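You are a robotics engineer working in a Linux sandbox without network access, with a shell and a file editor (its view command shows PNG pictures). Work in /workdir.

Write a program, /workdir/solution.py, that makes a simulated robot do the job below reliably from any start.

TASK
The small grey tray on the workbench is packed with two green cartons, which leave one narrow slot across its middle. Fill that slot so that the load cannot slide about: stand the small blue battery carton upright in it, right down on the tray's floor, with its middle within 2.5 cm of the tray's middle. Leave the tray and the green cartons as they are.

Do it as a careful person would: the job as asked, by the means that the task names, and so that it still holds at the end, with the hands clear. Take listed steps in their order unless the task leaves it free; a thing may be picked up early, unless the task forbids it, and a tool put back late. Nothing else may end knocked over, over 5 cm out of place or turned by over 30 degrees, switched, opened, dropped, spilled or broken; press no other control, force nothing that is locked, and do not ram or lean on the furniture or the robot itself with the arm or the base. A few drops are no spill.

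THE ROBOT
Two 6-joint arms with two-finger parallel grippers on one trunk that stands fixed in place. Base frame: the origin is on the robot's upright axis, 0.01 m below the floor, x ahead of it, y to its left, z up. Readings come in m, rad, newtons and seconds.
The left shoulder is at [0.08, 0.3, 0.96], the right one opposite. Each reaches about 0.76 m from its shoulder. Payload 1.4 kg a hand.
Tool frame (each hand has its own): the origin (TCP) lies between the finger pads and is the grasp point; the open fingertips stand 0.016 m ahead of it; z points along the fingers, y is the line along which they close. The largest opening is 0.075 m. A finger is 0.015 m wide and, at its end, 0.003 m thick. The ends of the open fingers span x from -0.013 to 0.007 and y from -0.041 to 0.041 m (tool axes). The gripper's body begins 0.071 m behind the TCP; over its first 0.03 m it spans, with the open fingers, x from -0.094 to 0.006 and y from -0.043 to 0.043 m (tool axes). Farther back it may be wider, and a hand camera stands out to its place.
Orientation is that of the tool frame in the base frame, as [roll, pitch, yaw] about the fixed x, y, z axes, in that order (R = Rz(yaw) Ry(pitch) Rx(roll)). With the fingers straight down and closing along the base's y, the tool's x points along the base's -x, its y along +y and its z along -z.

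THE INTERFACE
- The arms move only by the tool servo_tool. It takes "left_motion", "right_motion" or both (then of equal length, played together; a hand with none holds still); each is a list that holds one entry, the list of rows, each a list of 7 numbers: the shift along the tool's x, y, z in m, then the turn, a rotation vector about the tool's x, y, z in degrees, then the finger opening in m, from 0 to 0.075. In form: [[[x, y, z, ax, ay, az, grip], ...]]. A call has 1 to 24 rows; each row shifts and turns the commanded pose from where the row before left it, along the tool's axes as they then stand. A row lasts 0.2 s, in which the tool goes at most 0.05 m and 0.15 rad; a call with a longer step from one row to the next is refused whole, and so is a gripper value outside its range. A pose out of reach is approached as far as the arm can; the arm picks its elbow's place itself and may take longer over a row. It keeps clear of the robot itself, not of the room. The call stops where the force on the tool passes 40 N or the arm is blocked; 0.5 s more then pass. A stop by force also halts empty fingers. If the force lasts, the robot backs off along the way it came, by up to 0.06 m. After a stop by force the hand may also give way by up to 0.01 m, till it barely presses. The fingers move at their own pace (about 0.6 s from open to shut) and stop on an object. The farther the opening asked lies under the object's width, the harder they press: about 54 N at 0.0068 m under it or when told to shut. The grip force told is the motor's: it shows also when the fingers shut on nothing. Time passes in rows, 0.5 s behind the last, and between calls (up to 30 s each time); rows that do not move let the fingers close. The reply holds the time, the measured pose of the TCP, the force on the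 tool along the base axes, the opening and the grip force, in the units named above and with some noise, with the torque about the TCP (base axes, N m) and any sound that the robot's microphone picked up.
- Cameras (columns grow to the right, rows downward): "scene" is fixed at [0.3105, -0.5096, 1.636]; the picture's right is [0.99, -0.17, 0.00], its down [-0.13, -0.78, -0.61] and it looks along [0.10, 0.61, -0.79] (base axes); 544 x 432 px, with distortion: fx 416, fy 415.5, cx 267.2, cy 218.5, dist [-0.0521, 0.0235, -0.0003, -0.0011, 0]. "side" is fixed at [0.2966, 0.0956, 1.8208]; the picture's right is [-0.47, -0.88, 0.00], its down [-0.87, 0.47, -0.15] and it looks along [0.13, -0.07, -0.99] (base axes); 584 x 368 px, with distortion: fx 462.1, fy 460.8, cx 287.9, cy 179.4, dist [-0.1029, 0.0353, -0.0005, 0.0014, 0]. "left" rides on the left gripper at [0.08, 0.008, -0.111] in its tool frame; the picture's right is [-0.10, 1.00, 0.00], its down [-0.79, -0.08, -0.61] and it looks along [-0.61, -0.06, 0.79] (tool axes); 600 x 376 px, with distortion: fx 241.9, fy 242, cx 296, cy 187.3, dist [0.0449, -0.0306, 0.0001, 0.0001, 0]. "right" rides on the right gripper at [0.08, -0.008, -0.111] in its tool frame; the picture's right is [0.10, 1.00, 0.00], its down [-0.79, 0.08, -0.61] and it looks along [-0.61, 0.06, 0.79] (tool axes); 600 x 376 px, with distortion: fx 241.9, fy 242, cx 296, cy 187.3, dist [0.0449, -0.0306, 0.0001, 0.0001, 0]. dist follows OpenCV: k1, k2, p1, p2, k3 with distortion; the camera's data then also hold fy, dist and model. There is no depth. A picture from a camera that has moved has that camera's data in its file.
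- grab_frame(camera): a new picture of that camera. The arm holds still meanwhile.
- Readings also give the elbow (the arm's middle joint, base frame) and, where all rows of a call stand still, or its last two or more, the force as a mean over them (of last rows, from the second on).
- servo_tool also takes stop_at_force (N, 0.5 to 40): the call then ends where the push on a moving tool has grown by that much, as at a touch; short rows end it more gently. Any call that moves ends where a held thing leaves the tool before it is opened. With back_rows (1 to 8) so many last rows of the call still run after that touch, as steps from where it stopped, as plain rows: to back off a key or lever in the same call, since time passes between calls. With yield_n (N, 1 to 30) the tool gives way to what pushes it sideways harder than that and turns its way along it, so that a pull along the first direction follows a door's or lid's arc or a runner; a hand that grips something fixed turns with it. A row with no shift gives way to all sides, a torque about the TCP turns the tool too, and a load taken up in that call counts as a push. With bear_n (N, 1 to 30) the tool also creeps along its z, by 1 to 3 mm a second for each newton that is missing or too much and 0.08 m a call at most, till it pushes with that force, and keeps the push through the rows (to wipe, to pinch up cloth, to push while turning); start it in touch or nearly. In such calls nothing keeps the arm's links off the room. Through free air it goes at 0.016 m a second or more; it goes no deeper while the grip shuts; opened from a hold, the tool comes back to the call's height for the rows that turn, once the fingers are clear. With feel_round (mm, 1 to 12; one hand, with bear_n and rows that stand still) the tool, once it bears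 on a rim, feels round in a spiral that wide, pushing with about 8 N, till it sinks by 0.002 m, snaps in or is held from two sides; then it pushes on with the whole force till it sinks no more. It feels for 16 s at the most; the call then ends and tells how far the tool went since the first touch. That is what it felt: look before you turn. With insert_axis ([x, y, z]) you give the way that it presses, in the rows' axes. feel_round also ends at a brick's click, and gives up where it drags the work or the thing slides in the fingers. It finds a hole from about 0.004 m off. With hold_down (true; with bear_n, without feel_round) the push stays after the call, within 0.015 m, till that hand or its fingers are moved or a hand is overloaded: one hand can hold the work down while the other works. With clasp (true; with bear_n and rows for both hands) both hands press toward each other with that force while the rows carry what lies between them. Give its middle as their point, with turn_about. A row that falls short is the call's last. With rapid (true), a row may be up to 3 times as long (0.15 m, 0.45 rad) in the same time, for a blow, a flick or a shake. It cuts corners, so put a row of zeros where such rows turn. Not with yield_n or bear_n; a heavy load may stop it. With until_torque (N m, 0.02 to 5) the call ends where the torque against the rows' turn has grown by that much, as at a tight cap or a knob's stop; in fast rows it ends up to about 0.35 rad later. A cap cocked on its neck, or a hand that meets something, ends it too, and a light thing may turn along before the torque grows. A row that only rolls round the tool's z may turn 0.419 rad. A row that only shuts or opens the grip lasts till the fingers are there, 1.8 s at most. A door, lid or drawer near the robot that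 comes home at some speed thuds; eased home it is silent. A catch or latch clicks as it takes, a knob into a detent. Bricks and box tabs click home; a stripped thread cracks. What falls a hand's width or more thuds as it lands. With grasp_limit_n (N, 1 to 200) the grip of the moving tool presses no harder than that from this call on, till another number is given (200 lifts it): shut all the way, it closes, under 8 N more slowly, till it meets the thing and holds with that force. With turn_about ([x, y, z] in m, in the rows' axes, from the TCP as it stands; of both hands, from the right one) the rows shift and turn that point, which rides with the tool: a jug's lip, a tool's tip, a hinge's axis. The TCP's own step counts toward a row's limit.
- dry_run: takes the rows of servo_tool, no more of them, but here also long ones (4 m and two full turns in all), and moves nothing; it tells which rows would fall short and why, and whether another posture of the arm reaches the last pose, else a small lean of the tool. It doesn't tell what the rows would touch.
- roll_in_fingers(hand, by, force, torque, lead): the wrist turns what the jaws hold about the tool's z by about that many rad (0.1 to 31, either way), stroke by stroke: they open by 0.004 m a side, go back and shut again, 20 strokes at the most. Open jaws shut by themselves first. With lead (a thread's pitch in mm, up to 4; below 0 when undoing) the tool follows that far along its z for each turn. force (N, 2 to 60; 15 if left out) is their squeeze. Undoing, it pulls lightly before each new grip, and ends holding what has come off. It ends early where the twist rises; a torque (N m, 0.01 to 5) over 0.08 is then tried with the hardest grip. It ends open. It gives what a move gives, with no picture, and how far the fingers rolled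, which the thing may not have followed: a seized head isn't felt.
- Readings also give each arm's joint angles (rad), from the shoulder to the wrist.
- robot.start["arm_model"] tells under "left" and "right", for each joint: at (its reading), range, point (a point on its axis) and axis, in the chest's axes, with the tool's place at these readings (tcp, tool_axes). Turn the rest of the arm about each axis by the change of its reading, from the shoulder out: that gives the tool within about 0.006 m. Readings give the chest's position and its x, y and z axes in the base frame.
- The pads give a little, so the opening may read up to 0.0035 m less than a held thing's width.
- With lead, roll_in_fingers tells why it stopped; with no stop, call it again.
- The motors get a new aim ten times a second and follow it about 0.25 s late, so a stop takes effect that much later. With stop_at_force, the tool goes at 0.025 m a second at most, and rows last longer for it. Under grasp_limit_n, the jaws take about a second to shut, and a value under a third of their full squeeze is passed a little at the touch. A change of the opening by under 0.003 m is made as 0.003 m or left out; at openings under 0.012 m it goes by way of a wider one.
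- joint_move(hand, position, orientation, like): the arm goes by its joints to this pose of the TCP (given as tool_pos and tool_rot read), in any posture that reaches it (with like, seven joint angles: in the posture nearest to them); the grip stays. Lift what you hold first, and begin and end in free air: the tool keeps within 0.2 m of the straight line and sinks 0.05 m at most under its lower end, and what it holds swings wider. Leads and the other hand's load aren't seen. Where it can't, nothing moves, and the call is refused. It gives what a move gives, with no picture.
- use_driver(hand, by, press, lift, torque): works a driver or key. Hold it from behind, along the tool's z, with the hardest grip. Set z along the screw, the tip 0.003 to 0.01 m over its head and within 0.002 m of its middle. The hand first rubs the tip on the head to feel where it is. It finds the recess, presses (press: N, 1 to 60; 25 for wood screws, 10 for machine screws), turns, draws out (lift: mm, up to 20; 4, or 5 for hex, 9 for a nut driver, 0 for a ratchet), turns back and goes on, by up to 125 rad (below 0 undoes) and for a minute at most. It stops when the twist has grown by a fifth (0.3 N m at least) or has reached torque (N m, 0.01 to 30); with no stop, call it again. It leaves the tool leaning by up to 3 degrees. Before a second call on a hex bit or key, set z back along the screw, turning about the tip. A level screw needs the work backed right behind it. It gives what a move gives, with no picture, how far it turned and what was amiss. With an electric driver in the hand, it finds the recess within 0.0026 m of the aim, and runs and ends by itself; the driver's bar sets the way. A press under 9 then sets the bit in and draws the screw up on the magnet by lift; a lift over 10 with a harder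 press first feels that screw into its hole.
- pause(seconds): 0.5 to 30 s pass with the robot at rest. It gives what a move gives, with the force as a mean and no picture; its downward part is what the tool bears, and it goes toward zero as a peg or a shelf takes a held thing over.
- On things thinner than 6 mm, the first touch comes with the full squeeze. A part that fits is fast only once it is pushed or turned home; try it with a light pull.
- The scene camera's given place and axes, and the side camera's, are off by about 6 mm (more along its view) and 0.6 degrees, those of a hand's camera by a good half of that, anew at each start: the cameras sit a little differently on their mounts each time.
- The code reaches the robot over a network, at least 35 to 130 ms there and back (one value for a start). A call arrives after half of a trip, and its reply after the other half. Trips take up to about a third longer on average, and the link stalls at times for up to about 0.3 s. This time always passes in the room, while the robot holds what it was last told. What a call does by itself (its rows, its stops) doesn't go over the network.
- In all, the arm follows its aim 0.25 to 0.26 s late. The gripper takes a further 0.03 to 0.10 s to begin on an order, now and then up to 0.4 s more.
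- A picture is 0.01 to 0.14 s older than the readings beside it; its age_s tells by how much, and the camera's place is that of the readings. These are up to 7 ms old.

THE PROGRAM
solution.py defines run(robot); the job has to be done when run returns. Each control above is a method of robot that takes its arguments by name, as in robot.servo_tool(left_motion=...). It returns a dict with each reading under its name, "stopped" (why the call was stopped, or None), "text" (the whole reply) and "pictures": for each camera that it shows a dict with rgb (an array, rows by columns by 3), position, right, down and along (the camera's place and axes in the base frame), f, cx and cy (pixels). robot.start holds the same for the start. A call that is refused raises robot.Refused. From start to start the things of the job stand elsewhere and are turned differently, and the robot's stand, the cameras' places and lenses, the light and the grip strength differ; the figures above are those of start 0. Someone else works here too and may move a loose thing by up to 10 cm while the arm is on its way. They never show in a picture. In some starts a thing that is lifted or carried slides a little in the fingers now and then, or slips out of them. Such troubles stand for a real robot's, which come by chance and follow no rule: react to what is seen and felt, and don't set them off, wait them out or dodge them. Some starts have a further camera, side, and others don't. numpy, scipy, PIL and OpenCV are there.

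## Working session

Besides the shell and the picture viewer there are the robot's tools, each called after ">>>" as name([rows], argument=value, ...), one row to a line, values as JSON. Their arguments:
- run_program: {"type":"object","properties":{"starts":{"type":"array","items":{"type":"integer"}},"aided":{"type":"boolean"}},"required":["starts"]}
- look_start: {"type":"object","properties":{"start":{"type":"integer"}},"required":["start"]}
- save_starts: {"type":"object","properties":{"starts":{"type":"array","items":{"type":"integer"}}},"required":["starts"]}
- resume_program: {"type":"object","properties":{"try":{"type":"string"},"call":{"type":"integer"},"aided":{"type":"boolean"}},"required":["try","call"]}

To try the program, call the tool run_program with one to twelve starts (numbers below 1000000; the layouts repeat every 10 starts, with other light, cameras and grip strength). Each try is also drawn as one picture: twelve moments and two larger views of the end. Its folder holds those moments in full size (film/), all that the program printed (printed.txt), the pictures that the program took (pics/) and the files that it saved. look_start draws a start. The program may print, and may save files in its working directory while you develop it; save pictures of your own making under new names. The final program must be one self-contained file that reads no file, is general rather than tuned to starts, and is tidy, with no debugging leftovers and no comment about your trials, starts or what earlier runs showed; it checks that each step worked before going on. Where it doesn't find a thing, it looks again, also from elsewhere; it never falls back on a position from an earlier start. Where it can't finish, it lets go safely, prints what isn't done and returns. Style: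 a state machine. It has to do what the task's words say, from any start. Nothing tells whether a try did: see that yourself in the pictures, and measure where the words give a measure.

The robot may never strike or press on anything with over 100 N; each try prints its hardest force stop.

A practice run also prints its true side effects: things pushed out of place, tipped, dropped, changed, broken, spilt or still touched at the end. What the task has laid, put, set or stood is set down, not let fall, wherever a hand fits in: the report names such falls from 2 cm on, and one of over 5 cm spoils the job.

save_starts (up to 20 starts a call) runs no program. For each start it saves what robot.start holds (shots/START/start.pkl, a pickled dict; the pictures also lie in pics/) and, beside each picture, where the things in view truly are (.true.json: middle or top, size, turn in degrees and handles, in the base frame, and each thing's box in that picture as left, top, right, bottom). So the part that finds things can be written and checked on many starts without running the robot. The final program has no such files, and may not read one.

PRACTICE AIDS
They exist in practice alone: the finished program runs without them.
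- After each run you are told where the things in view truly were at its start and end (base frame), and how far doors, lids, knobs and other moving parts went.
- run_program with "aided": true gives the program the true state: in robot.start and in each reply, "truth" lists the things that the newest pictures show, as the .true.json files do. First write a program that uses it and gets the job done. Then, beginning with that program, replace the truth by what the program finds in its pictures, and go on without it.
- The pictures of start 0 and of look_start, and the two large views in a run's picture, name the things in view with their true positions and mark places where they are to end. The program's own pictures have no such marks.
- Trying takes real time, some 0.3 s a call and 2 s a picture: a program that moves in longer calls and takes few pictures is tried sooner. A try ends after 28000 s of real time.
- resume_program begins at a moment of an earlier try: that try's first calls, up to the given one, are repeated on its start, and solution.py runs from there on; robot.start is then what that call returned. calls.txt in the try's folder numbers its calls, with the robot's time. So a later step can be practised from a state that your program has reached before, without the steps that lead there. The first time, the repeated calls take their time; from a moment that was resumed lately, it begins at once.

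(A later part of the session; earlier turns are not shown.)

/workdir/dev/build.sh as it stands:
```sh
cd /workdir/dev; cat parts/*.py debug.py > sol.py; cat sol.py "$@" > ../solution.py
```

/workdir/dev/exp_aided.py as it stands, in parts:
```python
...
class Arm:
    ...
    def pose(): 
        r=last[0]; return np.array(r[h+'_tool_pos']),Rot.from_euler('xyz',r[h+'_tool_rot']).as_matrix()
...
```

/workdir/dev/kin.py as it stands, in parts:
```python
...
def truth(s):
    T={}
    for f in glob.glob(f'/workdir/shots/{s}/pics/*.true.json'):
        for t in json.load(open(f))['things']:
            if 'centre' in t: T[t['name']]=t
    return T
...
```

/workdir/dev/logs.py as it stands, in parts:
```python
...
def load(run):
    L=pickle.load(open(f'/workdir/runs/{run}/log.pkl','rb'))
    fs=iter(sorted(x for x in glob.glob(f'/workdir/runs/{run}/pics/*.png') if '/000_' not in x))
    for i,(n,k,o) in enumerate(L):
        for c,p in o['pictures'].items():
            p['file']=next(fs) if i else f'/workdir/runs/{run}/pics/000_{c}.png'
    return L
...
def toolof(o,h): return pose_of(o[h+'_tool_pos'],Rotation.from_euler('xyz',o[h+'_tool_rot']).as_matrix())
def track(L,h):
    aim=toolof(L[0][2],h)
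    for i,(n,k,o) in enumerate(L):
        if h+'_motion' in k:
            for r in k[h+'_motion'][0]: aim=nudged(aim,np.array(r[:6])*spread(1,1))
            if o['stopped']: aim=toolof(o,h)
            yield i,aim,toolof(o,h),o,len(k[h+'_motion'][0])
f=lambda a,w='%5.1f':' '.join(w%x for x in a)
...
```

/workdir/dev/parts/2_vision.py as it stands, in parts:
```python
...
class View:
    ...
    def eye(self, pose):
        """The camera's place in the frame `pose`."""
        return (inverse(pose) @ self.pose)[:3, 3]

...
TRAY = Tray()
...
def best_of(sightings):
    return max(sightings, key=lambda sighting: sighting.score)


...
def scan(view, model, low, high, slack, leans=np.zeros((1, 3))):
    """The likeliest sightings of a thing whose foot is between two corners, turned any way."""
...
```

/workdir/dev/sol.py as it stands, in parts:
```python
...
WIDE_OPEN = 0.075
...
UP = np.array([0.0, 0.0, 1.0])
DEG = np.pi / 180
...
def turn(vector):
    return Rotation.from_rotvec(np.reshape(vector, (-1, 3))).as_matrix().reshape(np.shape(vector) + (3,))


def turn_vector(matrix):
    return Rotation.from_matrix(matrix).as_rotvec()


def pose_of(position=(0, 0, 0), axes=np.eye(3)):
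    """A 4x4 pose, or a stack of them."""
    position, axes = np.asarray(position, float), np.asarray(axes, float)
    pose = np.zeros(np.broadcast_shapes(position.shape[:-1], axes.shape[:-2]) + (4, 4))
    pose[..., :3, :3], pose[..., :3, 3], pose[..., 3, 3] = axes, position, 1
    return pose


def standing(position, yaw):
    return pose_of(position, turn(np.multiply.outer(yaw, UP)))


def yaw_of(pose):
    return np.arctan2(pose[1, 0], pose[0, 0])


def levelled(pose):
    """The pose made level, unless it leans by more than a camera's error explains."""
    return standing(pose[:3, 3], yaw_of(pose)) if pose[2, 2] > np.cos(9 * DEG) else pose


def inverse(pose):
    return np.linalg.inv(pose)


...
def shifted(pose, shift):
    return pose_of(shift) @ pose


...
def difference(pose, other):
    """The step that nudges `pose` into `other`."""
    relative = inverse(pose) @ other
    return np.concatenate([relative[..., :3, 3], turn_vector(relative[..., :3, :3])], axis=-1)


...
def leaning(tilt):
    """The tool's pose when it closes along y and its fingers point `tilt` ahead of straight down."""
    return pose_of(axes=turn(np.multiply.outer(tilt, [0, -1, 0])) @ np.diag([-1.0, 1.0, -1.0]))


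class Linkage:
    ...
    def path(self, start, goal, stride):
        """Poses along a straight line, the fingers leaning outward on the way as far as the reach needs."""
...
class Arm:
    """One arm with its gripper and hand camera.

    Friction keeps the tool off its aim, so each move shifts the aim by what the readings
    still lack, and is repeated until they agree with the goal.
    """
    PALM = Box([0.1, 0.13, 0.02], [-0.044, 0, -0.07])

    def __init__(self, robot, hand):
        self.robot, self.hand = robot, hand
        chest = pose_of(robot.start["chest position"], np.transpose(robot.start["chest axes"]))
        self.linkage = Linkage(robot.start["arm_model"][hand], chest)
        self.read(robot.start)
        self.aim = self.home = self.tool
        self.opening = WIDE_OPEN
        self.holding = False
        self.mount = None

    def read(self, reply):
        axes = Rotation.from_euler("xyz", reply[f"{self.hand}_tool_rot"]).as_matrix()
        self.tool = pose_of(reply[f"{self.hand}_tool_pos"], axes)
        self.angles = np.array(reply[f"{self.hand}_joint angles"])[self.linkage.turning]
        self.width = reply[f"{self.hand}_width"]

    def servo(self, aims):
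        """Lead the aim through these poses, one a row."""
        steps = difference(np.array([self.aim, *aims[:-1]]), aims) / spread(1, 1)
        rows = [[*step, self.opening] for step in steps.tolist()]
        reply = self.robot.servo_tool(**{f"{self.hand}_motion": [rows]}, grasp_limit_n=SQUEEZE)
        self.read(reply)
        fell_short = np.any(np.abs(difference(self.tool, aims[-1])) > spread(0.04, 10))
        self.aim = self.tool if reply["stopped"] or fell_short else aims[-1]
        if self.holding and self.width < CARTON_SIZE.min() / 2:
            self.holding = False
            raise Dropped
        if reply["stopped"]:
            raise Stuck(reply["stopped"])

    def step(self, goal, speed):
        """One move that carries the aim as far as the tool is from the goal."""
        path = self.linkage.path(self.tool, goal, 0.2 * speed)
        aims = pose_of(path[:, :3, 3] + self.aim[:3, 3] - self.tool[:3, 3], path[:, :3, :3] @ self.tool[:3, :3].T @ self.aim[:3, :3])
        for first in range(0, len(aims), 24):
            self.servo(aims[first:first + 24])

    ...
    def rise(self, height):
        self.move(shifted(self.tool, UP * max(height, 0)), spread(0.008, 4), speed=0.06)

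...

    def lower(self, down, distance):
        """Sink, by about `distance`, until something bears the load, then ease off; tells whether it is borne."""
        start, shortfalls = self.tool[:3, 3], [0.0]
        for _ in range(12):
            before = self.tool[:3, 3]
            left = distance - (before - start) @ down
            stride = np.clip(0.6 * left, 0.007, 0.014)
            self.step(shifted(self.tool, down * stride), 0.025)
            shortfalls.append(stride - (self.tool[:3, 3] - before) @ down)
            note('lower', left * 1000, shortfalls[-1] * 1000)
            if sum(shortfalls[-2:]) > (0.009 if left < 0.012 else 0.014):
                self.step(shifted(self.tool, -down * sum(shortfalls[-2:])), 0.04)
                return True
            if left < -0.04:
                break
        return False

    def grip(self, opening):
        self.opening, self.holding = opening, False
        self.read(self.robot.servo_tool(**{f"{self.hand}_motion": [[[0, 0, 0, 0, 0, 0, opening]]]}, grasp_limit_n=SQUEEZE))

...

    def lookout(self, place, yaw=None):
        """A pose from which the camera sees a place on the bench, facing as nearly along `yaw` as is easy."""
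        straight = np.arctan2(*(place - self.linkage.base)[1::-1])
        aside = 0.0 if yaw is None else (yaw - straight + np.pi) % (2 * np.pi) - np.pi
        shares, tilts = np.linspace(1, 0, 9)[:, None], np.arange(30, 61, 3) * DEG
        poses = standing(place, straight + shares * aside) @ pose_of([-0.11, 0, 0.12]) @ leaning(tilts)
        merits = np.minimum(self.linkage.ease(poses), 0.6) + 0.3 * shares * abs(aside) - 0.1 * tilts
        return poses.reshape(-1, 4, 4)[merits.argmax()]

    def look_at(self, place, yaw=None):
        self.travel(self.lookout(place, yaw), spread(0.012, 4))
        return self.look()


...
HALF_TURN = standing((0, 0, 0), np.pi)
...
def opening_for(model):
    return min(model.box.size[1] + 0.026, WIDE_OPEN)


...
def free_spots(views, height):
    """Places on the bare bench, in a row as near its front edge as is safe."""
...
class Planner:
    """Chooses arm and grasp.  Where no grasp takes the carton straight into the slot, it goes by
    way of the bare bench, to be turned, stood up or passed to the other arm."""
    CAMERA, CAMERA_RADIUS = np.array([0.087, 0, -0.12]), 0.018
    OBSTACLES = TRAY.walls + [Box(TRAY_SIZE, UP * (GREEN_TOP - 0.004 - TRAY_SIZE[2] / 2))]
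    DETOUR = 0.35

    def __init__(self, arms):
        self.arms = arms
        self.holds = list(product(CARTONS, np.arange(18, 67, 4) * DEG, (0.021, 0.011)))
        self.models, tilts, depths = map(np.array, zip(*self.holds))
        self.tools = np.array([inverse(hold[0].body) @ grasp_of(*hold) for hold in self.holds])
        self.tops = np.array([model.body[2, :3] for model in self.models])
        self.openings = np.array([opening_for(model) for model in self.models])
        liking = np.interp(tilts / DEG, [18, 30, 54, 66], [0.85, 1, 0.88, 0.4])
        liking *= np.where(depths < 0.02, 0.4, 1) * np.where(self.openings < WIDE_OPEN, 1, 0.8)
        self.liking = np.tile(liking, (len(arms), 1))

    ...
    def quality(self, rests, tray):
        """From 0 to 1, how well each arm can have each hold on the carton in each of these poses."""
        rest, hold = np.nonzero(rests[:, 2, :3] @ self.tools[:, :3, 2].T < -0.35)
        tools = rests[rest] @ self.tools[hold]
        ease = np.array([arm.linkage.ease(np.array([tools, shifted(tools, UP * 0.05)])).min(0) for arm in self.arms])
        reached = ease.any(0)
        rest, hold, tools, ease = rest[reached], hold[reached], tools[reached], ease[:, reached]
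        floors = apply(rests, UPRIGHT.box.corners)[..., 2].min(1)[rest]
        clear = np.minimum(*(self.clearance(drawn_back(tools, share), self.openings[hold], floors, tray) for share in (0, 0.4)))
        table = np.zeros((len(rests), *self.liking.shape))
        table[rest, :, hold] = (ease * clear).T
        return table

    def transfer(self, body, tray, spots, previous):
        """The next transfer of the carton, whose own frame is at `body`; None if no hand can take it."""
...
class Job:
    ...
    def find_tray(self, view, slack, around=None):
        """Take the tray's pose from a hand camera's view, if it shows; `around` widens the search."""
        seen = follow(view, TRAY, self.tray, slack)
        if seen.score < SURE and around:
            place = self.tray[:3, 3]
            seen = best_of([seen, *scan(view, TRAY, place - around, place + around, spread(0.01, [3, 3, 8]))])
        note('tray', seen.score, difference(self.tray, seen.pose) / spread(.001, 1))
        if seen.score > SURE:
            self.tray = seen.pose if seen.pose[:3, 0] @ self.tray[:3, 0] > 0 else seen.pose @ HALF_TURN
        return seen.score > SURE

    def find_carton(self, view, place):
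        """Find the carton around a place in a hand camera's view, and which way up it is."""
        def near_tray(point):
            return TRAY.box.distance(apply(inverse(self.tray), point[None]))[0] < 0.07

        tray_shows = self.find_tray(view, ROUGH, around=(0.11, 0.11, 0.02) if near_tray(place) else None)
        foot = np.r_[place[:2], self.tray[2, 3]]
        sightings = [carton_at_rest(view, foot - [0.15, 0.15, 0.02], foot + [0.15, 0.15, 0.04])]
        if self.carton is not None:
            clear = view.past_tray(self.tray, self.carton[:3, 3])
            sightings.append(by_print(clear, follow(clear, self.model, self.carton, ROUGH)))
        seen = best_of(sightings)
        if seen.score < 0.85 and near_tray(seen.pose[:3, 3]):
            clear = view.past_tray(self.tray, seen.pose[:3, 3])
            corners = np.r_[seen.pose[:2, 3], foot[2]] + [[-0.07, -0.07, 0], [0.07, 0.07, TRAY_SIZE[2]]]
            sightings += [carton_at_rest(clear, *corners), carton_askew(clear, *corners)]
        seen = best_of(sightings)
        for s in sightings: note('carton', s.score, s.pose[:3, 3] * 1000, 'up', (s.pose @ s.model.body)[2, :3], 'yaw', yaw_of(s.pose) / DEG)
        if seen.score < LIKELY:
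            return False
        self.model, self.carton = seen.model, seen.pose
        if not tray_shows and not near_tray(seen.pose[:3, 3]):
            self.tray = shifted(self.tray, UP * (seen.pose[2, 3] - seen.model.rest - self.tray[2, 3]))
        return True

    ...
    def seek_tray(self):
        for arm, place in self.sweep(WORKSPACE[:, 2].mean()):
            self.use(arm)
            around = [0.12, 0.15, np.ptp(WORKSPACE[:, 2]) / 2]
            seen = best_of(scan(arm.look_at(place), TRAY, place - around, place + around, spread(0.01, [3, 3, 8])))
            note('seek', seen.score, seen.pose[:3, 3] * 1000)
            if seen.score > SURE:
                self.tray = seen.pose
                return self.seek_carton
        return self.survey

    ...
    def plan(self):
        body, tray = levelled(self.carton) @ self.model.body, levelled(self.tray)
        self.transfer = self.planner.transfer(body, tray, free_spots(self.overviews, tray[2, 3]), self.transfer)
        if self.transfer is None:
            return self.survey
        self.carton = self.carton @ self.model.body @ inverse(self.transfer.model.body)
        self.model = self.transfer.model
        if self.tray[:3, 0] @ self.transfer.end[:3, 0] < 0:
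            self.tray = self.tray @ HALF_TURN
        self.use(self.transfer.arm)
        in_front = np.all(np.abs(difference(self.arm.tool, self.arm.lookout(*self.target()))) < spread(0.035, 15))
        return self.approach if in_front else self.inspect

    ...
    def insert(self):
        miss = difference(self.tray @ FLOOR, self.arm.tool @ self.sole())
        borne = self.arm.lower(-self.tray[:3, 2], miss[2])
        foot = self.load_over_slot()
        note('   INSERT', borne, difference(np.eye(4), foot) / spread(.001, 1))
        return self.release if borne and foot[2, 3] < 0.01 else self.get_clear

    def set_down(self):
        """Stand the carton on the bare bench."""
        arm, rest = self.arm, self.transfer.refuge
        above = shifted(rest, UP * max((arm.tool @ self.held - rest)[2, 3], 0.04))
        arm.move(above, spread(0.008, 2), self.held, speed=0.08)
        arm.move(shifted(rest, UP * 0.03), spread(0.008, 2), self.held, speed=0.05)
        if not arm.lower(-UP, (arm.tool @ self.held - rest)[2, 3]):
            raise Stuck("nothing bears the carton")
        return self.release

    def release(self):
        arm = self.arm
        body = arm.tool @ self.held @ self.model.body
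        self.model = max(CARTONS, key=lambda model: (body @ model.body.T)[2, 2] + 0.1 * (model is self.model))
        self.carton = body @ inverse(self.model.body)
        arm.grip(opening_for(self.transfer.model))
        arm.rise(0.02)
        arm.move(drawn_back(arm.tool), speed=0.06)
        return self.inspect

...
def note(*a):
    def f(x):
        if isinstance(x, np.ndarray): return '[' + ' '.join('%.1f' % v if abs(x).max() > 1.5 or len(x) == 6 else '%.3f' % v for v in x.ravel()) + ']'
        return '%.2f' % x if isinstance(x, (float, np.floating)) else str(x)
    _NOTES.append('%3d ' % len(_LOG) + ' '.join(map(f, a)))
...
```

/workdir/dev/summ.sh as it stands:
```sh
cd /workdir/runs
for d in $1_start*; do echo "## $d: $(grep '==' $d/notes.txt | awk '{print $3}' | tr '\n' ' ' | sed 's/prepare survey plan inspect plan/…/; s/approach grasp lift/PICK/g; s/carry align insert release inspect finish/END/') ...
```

```bash
cd /workdir/dev && sh summ.sh 012; sed -n '/== carry/,$p' ../runs/012_start30/notes.txt | cut -c1-120; sed -n '/== lift/,$p' ../runs/012_start35/notes.txt | grep -v edges | cut -c1-120
```

```text
## 012_start30: … PICK END  aligns 6
## 012_start35: … approach inspect plan inspect plan PICK get_clear let_go seek_carton plan inspect plan PICK get_clear let_go seek_carton plan inspect plan PICK carry align get_clear END  aligns 11
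 25 STUCK stopped in row 6 (left hand): the held thing left the tool; the commanded pose is now the 
 26 DROPPED [0.549 -0.058 0.975]
 45 STUCK stopped in row 6 (left hand): the held thing left the tool; the commanded pose is now the 
 46 DROPPED [0.553 -0.051 0.975]
## 012_start37: … PICK END  aligns 7
## 012_start39: … PICK carry let_go seek_carton plan PICK let_go seek_carton plan PICK END  aligns 4
 24 DROPPED [0.597 -0.098 0.987]
 47 DROPPED [0.600 -0.100 0.955]
 66 SLID 0.53 0.99 [0.8 -0.0 -2.5 -0.0 -2.4 0.0]
 17 == carry
 19 tray 0.93 [2.8 -9.1 1.2 -1.6 0.7 0.1]
 21 == align
 22 edges 0.91 [0.8 -0.0 0.1 0.1 0.0 -0.1]
 22    ALIGN [-2.4 1.9 57.3 -0.2 -0.5 0.6] gap 26.97 room -0.26
 24 edges 0.93 [-0.6 0.1 0.1 -0.0 0.1 -0.2]
 24    ALIGN [-0.7 0.2 55.6 -0.1 -0.4 0.1] gap 25.34 room 1.78
 26 edges 0.89 [0.1 2.0 0.4 0.0 0.0 0.1]
 26    ALIGN [-1.1 -1.8 35.2 -1.2 1.1 -0.2] gap 4.33 room 0.05
 28 edges 0.89 [0.3 -0.4 0.3 0.0 0.0 0.2]
 28    ALIGN [-0.0 -0.5 34.0 -0.9 1.0 -0.3] gap 3.23 room 1.36
 30 edges 0.87 [0.1 0.5 -0.3 0.0 0.0 -0.0]
 30    ALIGN [0.2 0.4 30.0 -0.8 1.3 -0.2] gap -0.82 room 1.46
 32 edges 0.86 [0.4 0.9 0.2 0.2 0.0 0.1]
 32    ALIGN [1.0 -0.5 22.0 -1.3 2.1 -0.4] gap -9.46 room 1.28
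 32 == insert
 33 lower 21.96 -2.39
 34 lower 6.40 2.67
 35 lower 2.06 6.66
 37 edges 0.89 [0.6 1.4 0.4 -0.1 -0.0 -0.3]
 37    INSERT True [0.2 -2.1 1.7 -1.3 2.2 -0.1]
 37 == release
 40 == inspect
 42 tray 0.98 [2.5 12.7 -3.8 -0.1 -0.4 0.3]
 42 carton 0.34 [550.4 165.0 853.3] up [0.074 -0.097 -0.993] yaw 116.05
 42 carton 0.92 [525.7 199.8 872.8] up [-0.024 -0.094 0.995] yaw -57.97
 42 seated? [-2.9 -2.3 2.0] [-0.004 -0.007 1.000]
 42 == finish
 44 cpu 7.63
 24 == lift
 25 STOPPED stopped in row 6 (left hand): the held thing left the tool; the commanded pose is now the measured one
 25 STUCK stopped in row 6 (left hand): the held thing left the tool; the commanded pose is now the measured one
 25 == get_clear
 26 DROPPED [0.549 -0.058 0.975]
 26 == let_go
 26 == seek_carton
 28 tray -0.02 [-1.5 4.3 -2.1 -3.2 -3.4 -3.7]
 28 carton 1.09 [552.2 -53.8 869.9] up [-0.069 -0.020 0.997] yaw -1.12
 28 carton 0.09 [525.2 -78.3 971.5] up [0.183 -0.002 0.983] yaw 2.33
 28 seated? [-184.5 -175.5 -6.1] [-0.013 -0.009 1.000]
 28 == plan
 28 plan left 54.00 21.00 [60.0 30.0 55.0] value 1.144 end 0 [0.563 0.200 0.873] [0.000 0.000 1.000] 10
 28 == inspect
 30 tray 0.59 [-0.0 6.6 -4.1 0.0 0.2 -0.1]
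 30 carton 1.06 [552.3 -50.8 869.5] up [-0.052 -0.011 0.999] yaw -0.26
 30 carton 1.06 [552.4 -50.8 869.4] up [-0.054 -0.012 0.998] yaw -0.29
 30 seated? [-182.3 -173.5 -6.1] [0.002 -0.002 1.000]
 30 == plan
 30 plan left 54.00 21.00 [60.0 30.0 55.0] value 1.144 end 0 [0.563 0.200 0.872] [0.000 0.000 1.000] 10
 30 == approach
 33 follow 1.01 [4.9 -2.5 4.4 -0.7 -0.2 -0.1]
 33 == grasp
 38 follow 0.95 [1.2 -0.7 2.4 -0.0 0.3 0.1]
 38 grasp miss [0.1 0.4 -2.9 -0.2 -0.6 -0.2]
 43 follow 0.98 [-0.2 -0.6 -0.6 -0.1 -0.1 -0.1]
 43 grasp miss [0.7 -0.3 1.7 -0.2 -0.5 -0.2]
 44 == lift
 45 STOPPED stopped in row 6 (left hand): the held thing left the tool; the commanded pose is now the measured one
 45 STUCK stopped in row 6 (left hand): the held thing left the tool; the commanded pose is now the measured one
 45 == get_clear
 46 DROPPED [0.553 -0.051 0.975]
 46 == let_go
 46 == seek_carton
 48 tray 0.02 [2.1 -27.0 -20.8 3.9 7.1 -1.0]
 48 carton 1.09 [553.9 -47.7 869.3] up [-0.066 -0.017 0.998] yaw -1.12
 48 carton 0.10 [537.7 -82.0 973.4] up [0.099 0.032 0.995] yaw -1.60
 48 seated? [-180.9 -165.3 -6.3] [-0.009 -0.006 1.000]
 48 == plan
 48 plan left 50.00 21.00 [60.0 30.0 55.0] value 1.168 end 0 [0.569 0.197 0.872] [0.000 0.000 1.000] 10
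 48 == inspect
 50 tray 0.92 [-3.1 13.9 -2.9 0.1 0.2 -0.2]
 50 carton 1.03 [553.0 -45.2 870.0] up [-0.050 -0.014 0.999] yaw -0.23
 50 carton 1.05 [553.3 -45.2 869.8] up [-0.052 -0.015 0.999] yaw -0.33
 50 seated? [-176.2 -177.5 -3.4] [0.008 -0.003 1.000]
 50 == plan
 50 plan left 50.00 21.00 [60.0 30.0 55.0] value 1.170 end 0 [0.557 0.204 0.870] [0.000 0.000 1.000] 9
 50 == approach
 52 follow 1.04 [4.5 -1.8 3.9 -0.3 -0.0 -0.0]
 52 == grasp
 57 follow 0.98 [1.4 -2.2 2.2 -0.2 0.5 0.1]
 57 grasp miss [-0.8 1.5 -4.6 0.3 -0.4 -0.1]
 62 follow 1.00 [-0.3 0.2 0.4 -0.0 -0.5 -0.2]
 62 grasp miss [-0.6 0.3 -3.2 -0.0 0.4 0.3]
 65 follow 0.98 [0.7 0.7 -0.1 -0.1 0.6 0.1]
 65 grasp miss [-0.5 0.2 0.1 0.1 -0.2 0.3]
 66 == lift
 68 in hand 1.01 [1.0 -0.3 -1.3 0.0 1.3 0.0]
 68 == carry
 71 tray 1.01 [2.1 -5.1 1.2 -2.1 -0.9 -0.3]
 73 == align
 74    ALIGN [0.9 1.2 57.1 -0.2 -0.3 0.1] gap 26.88 room 0.72
 76    ALIGN [2.4 0.2 50.3 -0.6 -0.3 0.2] gap 19.93 room 1.69
 78    ALIGN [-0.3 2.1 33.9 0.5 -0.1 0.1] gap 3.65 room -0.21
 80    ALIGN [-0.3 2.2 32.6 0.5 -0.0 0.2] gap 2.42 room -0.28
 82    ALIGN [0.8 -0.2 31.6 0.5 -0.0 0.3] gap 1.46 room 1.62
 84    ALIGN [1.7 -2.3 30.8 -0.0 0.1 0.2] gap 0.70 room -0.47
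 84 == get_clear
 85 == carry
 88 tray 1.05 [-0.4 0.3 -0.1 -0.1 0.5 -0.1]
 89 == align
 90    ALIGN [-3.5 -1.4 56.9 -0.1 0.2 -0.1] gap 26.80 room 0.55
 92    ALIGN [1.3 -0.2 54.1 -0.5 0.2 0.3] gap 23.92 room 1.63
 94    ALIGN [-0.4 0.8 39.7 0.4 1.3 0.4] gap 8.87 room 1.05
 96    ALIGN [-1.4 0.4 34.2 0.5 1.0 0.4] gap 3.53 room 1.40
 98    ALIGN [-0.7 -0.5 26.4 0.8 1.3 0.2] gap -4.54 room 1.42
 98 == insert
 99 lower 26.37 0.24
100 lower 12.61 0.54
101 lower 5.58 1.91
102 lower 0.49 5.78
103 lower -0.74 6.78
105    INSERT True [2.9 -2.1 -1.2 0.3 -0.6 0.4]
105 == release
108 == inspect
110 tray 0.97 [-4.3 6.5 -4.5 0.7 -0.1 0.5]
110 carton 0.40 [594.2 226.5 854.1] up [-0.043 -0.125 0.991] yaw 50.57
110 carton 0.86 [566.7 198.4 874.7] up [-0.042 -0.000 0.999] yaw 43.35
110 seated? [-1.6 -2.5 1.3] [0.005 -0.009 1.000]
110 == finish
111 cpu 18.99
```

```bash
cd /workdir/dev && cat > t_trk.py <<'EOF'
from logs import *
import sys
run,h,a,b=sys.argv[1],sys.argv[2],int(sys.argv[3]),int(sys.argv[4])
L=load(run);t=kin.truth(int(run.split('start')[1])%60)['used ball tray'];yaw=(t['yaw']+90+90)%180-90
tt=standing(np.array(t['centre'])-[0,0,.02],yaw*DEG)
def e(p):
    p=inverse(tt)@p;return np.r_[p[:3,3]*1000,Rotation.from_matrix((p@leaning(0))[:3,:3]).as_euler('ZXY')/DEG]
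for i,aim,tool,o,n in track(L,h):
    if a<=i<=b: print(i,n,'aim',f(e(aim),'%6.1f'),' tool',f(e(tool),'%6.1f'),' F',f(np.array(o[h+'_force'])@tt[:3,:3]),'w %.4f'%o[h+'_width'],f(o[h+'_joint angles'],'%.2f'))
EOF
python3 t_trk.py 012_start30 left 27 43; python3 logs.py 3 1 012_start30:32,37,42
```

```text
27 1 aim   -3.2   -0.4   80.9    2.6   -6.3  -27.7  tool   -4.9   -1.3   79.3    2.9   -6.6  -27.4  F   3.5   5.5   1.5 w 0.0297 0.13 0.69 0.00 1.10 1.11 1.14 -0.81
29 2 aim   -2.3   -0.5   73.4    2.8   -6.4  -27.1  tool   -4.6   -0.4   74.9    2.9   -6.4  -27.2  F  -1.6  -1.4  -0.4 w 0.0297 0.13 0.69 0.00 1.11 1.10 1.14 -0.80
31 2 aim   -1.2   -1.3   65.9    2.7   -6.6  -26.6  tool   -2.9   -0.8   67.0    2.8   -6.8  -26.4  F   0.3   1.3   0.2 w 0.0297 0.14 0.71 0.00 1.11 1.10 1.15 -0.80
33 3 aim   -1.5   -2.4   52.8    2.7   -6.6  -26.6  tool   -3.5   -2.0   51.5    2.8   -6.8  -26.4  F   3.8   6.4  -0.8 w 0.0297 0.14 0.71 0.00 1.17 1.03 1.15 -0.80
34 2 aim   -1.6   -3.0   45.8    2.7   -6.6  -26.6  tool   -3.2   -1.6   47.1    2.9   -6.4  -26.5  F  -1.5  -3.7   1.2 w 0.0297 0.14 0.71 0.00 1.19 1.01 1.15 -0.80
35 2 aim   -1.8   -3.6   38.8    2.7   -6.6  -26.6  tool   -3.0   -2.1   46.8    2.9   -6.3  -26.8  F  -3.5  -4.0   3.3 w 0.0297 0.14 0.70 0.00 1.21 0.99 1.15 -0.80
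36 2 aim   -1.6   -2.8   48.1    2.7   -6.6  -26.6  tool   -3.4   -2.7   47.2    3.0   -6.8  -26.2  F  -0.3   2.3  -0.8 w 0.0297 0.14 0.71 0.00 1.18 1.02 1.15 -0.80
38 1 aim   -1.6   -2.8   48.1    2.7   -6.6  -26.6  tool   -2.8   -4.0   46.7    3.1   -7.3  -26.4  F  -0.7  -0.3   0.1 w 0.0556 0.14 0.71 0.00 1.19 1.02 1.15 -0.79
39 2 aim   -1.7   -0.3   67.8    2.7   -6.6  -26.6  tool   -1.1   -1.3   66.1    2.8   -6.8  -26.7  F   2.0   4.2  -0.3 w 0.0556 0.14 0.72 0.00 1.10 1.09 1.15 -0.80
40 5 aim  -16.8    5.2  119.7    2.7   -6.6  -26.6  tool  -15.7    3.5  116.0    2.7   -6.8  -26.2  F  -1.5  -3.7  -3.0 w 0.0556 0.11 0.73 0.00 0.88 1.32 1.15 -0.84
41 4 aim -110.3   -8.6  122.6    2.8    0.3  -30.4  tool -109.9   -8.1  119.5    3.0   -0.0  -29.8  F   2.3   7.4   2.5 w 0.0749 -0.07 0.33 0.00 1.49 1.06 1.12 -1.02
43 2 aim -110.3   -8.6  138.2    2.8    0.3  -30.4  tool -110.5   -9.0  132.4    3.0   -0.0  -29.8  F   0.3  -0.2  -1.4 w 0.0749 -0.07 0.33 0.00 1.44 1.11 1.12 -1.02
```

View /tmp/a.png

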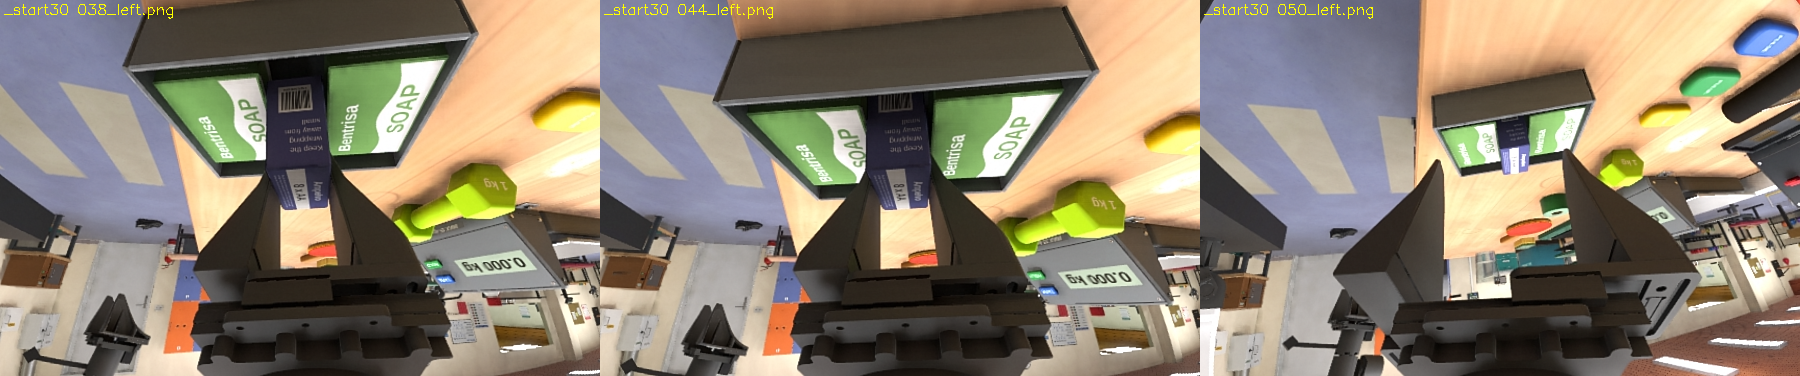

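```bash
cd /workdir/dev && grep -E "grasp miss|in hand|follow" ../runs/012_start30/notes.txt; cat > t_dir.py <<'EOF'
# does the tray estimate drift with the vertical move, and how does it depend on the seen lean?
from logs import *
import re
rows=[]
for d in sorted(glob.glob('../runs/009_*')+glob.glob('../runs/012_*')+glob.glob('../runs/008_*')):
    run=d.split('/')[-1];L=load(run);N=open(d+'/notes.txt').read().split('\n')
    prev=None;acc=np.zeros(3);z0=None
    for l in N:
        m=re.match(r'\s*(\d+) (tray|edges) (\S+) \[(.*)\]',l)
        if m and (m[2]=='edges' or not run.startswith('012')):
            i=int(m[1]);h=list(L[i][2]['pictures'])[0];tool=toolof([x[2] for x in L[:i] if h+'_tool_pos' in x[2]][-1],h)
            if z0 is None: z0=tool[2,3];continue
            acc+=np.array(m[4].split(),float)[:3];z1=tool[2,3]
            roll=Rotation.from_matrix((tool@leaning(0))[:3,:3]).as_euler('ZXY')[1]/DEG
    if z0: print(run,'dz %.0f'%((z1-z0)*1000),'roll %.1f'%roll,'expected y drift if world-true %.1f'%(-(z1-z0)*1000*np.sin(roll*DEG)),'drift',f(acc))
EOF
python3 t_dir.py
```

```text
 12 follow 1.07 [-0.2 -7.0 7.0 -0.5 0.7 0.1]
 14 follow 1.08 [1.9 -0.3 2.1 0.1 0.0 0.3]
 14 grasp miss [-3.4 0.9 -1.2 -0.3 0.2 -0.4]
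 17 in hand 1.08 [-1.0 -0.1 0.6 0.7 0.2 0.2]
008_start21 dz -18 roll 0.3 expected y drift if world-true 0.1 drift  -4.0  -1.8   4.2
008_start25 dz -55 roll -0.9 expected y drift if world-true -0.8 drift  -0.4  -0.4   0.8
008_start27 dz -53 roll 3.9 expected y drift if world-true 3.6 drift   1.1  -4.7  -0.0
008_start29 dz -53 roll -2.9 expected y drift if world-true -2.7 drift  -1.3   2.9   0.9
009_start30 dz -56 roll -5.8 expected y drift if world-true -5.7 drift   0.0   5.6   0.2
009_start31 dz -49 roll 2.1 expected y drift if world-true 1.8 drift   1.3  -0.6   1.7
009_start32 dz -52 roll -0.3 expected y drift if world-true -0.3 drift  -2.5  -1.3   0.4
009_start33 dz -52 roll 2.5 expected y drift if world-true 2.3 drift  -0.1   0.0   0.6
009_start34 dz -57 roll 1.5 expected y drift if world-true 1.5 drift  -1.7  -2.2   0.2
009_start35 dz -47 roll 1.2 expected y drift if world-true 1.0 drift  -0.3  -1.4   0.4
009_start36 dz -54 roll -1.9 expected y drift if world-true -1.8 drift  -0.5   2.7  -1.3
009_start37 dz -51 roll -1.9 expected y drift if world-true -1.6 drift   0.0   0.0   0.0
009_start38 dz -53 roll -1.5 expected y drift if world-true -1.4 drift  -0.2  -0.3  -0.6
009_start39 dz -44 roll -3.4 expected y drift if world-true -2.6 drift  -2.7   1.5   1.5
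012_start30 dz -54 roll -6.8 expected y drift if world-true -6.5 drift   0.9   4.5   1.1
012_start35 dz -58 roll 0.1 expected y drift if world-true 0.1 drift   3.2  -1.6   0.9
012_start37 dz -54 roll 4.4 expected y drift if world-true 4.1 drift  -0.4  -3.8  -1.4
012_start39 dz -54 roll -2.4 expected y drift if world-true -2.3 drift  -0.6   1.6   0.9
```

```bash
cd /workdir/dev && python3 - <<'EOF'
def sub(p,*pairs):
    s=open(p).read()
    for a,b in zip(pairs[::2],pairs[1::2]):
        assert a in s,(p,a)
        s=s.replace(a,b)
    open(p,'w').write(s)
open('ed.py','w').write('''def sub(p,*pairs):
    import glob
    p,=glob.glob('/workdir/dev/parts/%s_*.py'%p)
    s=open(p).read()
    for a,b in zip(pairs[::2],pairs[1::2]):
        assert a in s,(p,a)
        s=s.replace(a,b)
    open(p,'w').write(s)
''')
from ed import sub
sub(1,'''def levelled(pose):
    """The pose made level, unless it leans by more than a camera's error explains."""
    return standing(pose[:3, 3], yaw_of(pose)) if pose[2, 2] > np.cos(9 * DEG) else pose


''','')
sub(3,'''    Friction keeps the tool off its aim, so each move shifts the aim by what the readings
    still lack, and is repeated until they agree with the goal.
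''','''    Friction keeps the tool off its aim, so each move shifts the aim by what the readings
    still lack, and is repeated until they agree with the goal.  The hand also leans some degrees
    from its reading; `skew` is that lean as far as the camera has shown it, and `tool` includes it.
''','''        self.read(robot.start)
        self.aim = self.home = self.tool
''','''        self.skew = np.eye(4)
        self.read(robot.start)
        self.aim = self.home = self.reading
''','''        self.tool = pose_of(reply[f"{self.hand}_tool_pos"], axes)
''','''        self.reading = pose_of(reply[f"{self.hand}_tool_pos"], axes)
''','''    def servo(self, aims):''','''    @property
    def tool(self):
        return self.reading @ self.skew

    def ease(self, tools):
        return self.linkage.ease(tools @ inverse(self.skew))

    def servo(self, aims):''',
'''difference(self.tool, aims[-1])''','''difference(self.reading, aims[-1])''',
'''self.aim = self.tool if reply''','''self.aim = self.reading if reply''',
'''        path = self.linkage.path(self.tool, goal, 0.2 * speed)
        aims = pose_of(path[:, :3, 3] + self.aim[:3, 3] - self.tool[:3, 3], path[:, :3, :3] @ self.tool[:3, :3].T @ self.aim[:3, :3])
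''','''        path = self.linkage.path(self.reading, goal @ inverse(self.skew), 0.2 * speed)
        lead = pose_of(axes=self.reading[:3, :3].T @ self.aim[:3, :3])
        aims = shifted(path @ lead, self.aim[:3, 3] - self.reading[:3, 3])
''','''self.linkage.ease(poses), 0.6''','''self.ease(poses), 0.6''',
'''    def lower(self, down, distance):''','''    def lower(self, distance):''',
'''        start, shortfalls = self.tool[:3, 3], [0.0]
        for _ in range(12):
            before = self.tool[:3, 3]
            left = distance - (before - start) @ down
            stride = np.clip(0.6 * left, 0.007, 0.014)
            self.step(shifted(self.tool, down * stride), 0.025)
            shortfalls.append(stride - (self.tool[:3, 3] - before) @ down)
''','''        bottom, shortfalls = self.tool[2, 3] - distance, [0.0]
        for _ in range(12):
            left = self.tool[2, 3] - bottom
            goal = shifted(self.tool, -UP * np.clip(0.6 * left, 0.007, 0.014))
            self.step(goal, 0.025)
            shortfalls.append(self.tool[2, 3] - goal[2, 3])
''','''-down * sum(shortfalls[-2:])''','''UP * sum(shortfalls[-2:])''',
'''    def lookout(self''','''    def level_by(self, view, pose):
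        """Correct the lean of hand and view by a level thing that is seen at `pose`; gives its new pose."""
        correction = pose_of(self.tool[:3, 3], turn(np.cross(pose[:3, 2], UP))) @ pose_of(-self.tool[:3, 3])
        self.skew = inverse(self.reading) @ correction @ self.tool
        note('skew', turn_vector(self.skew[:3, :3]) / DEG)
        view.pose = correction @ view.pose
        return correction @ pose

    def lookout(self''')
sub(4,'''arm.linkage.ease(''','''arm.ease(''','(0.021, 0.011)','(0.018, 0.011)','depths < 0.02,','depths < 0.015,','GREEN_TOP - 0.004 - TRAY','GREEN_TOP - 0.001 - TRAY')
sub(5,'''            self.tray = seen.pose if seen.pose[:3, 0] @ self.tray[:3, 0] > 0 else seen.pose @ HALF_TURN
''','''            pose = self.arm.level_by(view, seen.pose)
            self.tray = pose if pose[:3, 0] @ self.tray[:3, 0] > 0 else pose @ HALF_TURN
''','''            self.tray = shifted(self.tray, UP * (seen.pose[2, 3] - seen.model.rest - self.tray[2, 3]))
''','''            self.carton = self.arm.level_by(view, seen.pose)
            self.tray = shifted(self.tray, UP * (self.carton[2, 3] - self.model.rest - self.tray[2, 3]))
''','''        body, tray = levelled(self.carton) @ self.model.body, levelled(self.tray)
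        self.transfer = self.planner.transfer(body, tray, free_spots(self.overviews, tray[2, 3]), self.transfer)
''','''        body, spots = self.carton @ self.model.body, free_spots(self.overviews, self.tray[2, 3])
        self.transfer = self.planner.transfer(body, self.tray, spots, self.transfer)
''','''        self.carton = self.carton @ self.model.body @ inverse(self.transfer.model.body)
        self.model = self.transfer.model
''','''        self.model, self.carton = self.transfer.model, body @ inverse(self.transfer.model.body)
''','''lower(-self.tray[:3, 2], miss[2])''','''lower(miss[2])''','''lower(-UP, ''','''lower(''',
'''        arm.grip(opening_for(self.transfer.model))
        arm.rise(0.02)
''','''        arm.grip(min(self.transfer.model.box.size[1] + 0.018, WIDE_OPEN))
        arm.rise(0.025)
''','''            seen = best_of(scan(arm.look_at(place), TRAY''','''            view = arm.look_at(place)
            seen = best_of(scan(view, TRAY''','''                self.tray = seen.pose
                return self.seek_carton''','''                self.tray = arm.level_by(view, seen.pose)
                return self.seek_carton''')
EOF
echo "_NOSIDE = True" > noside.py; sh build.sh noside.py
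```

```text
(no output)
```

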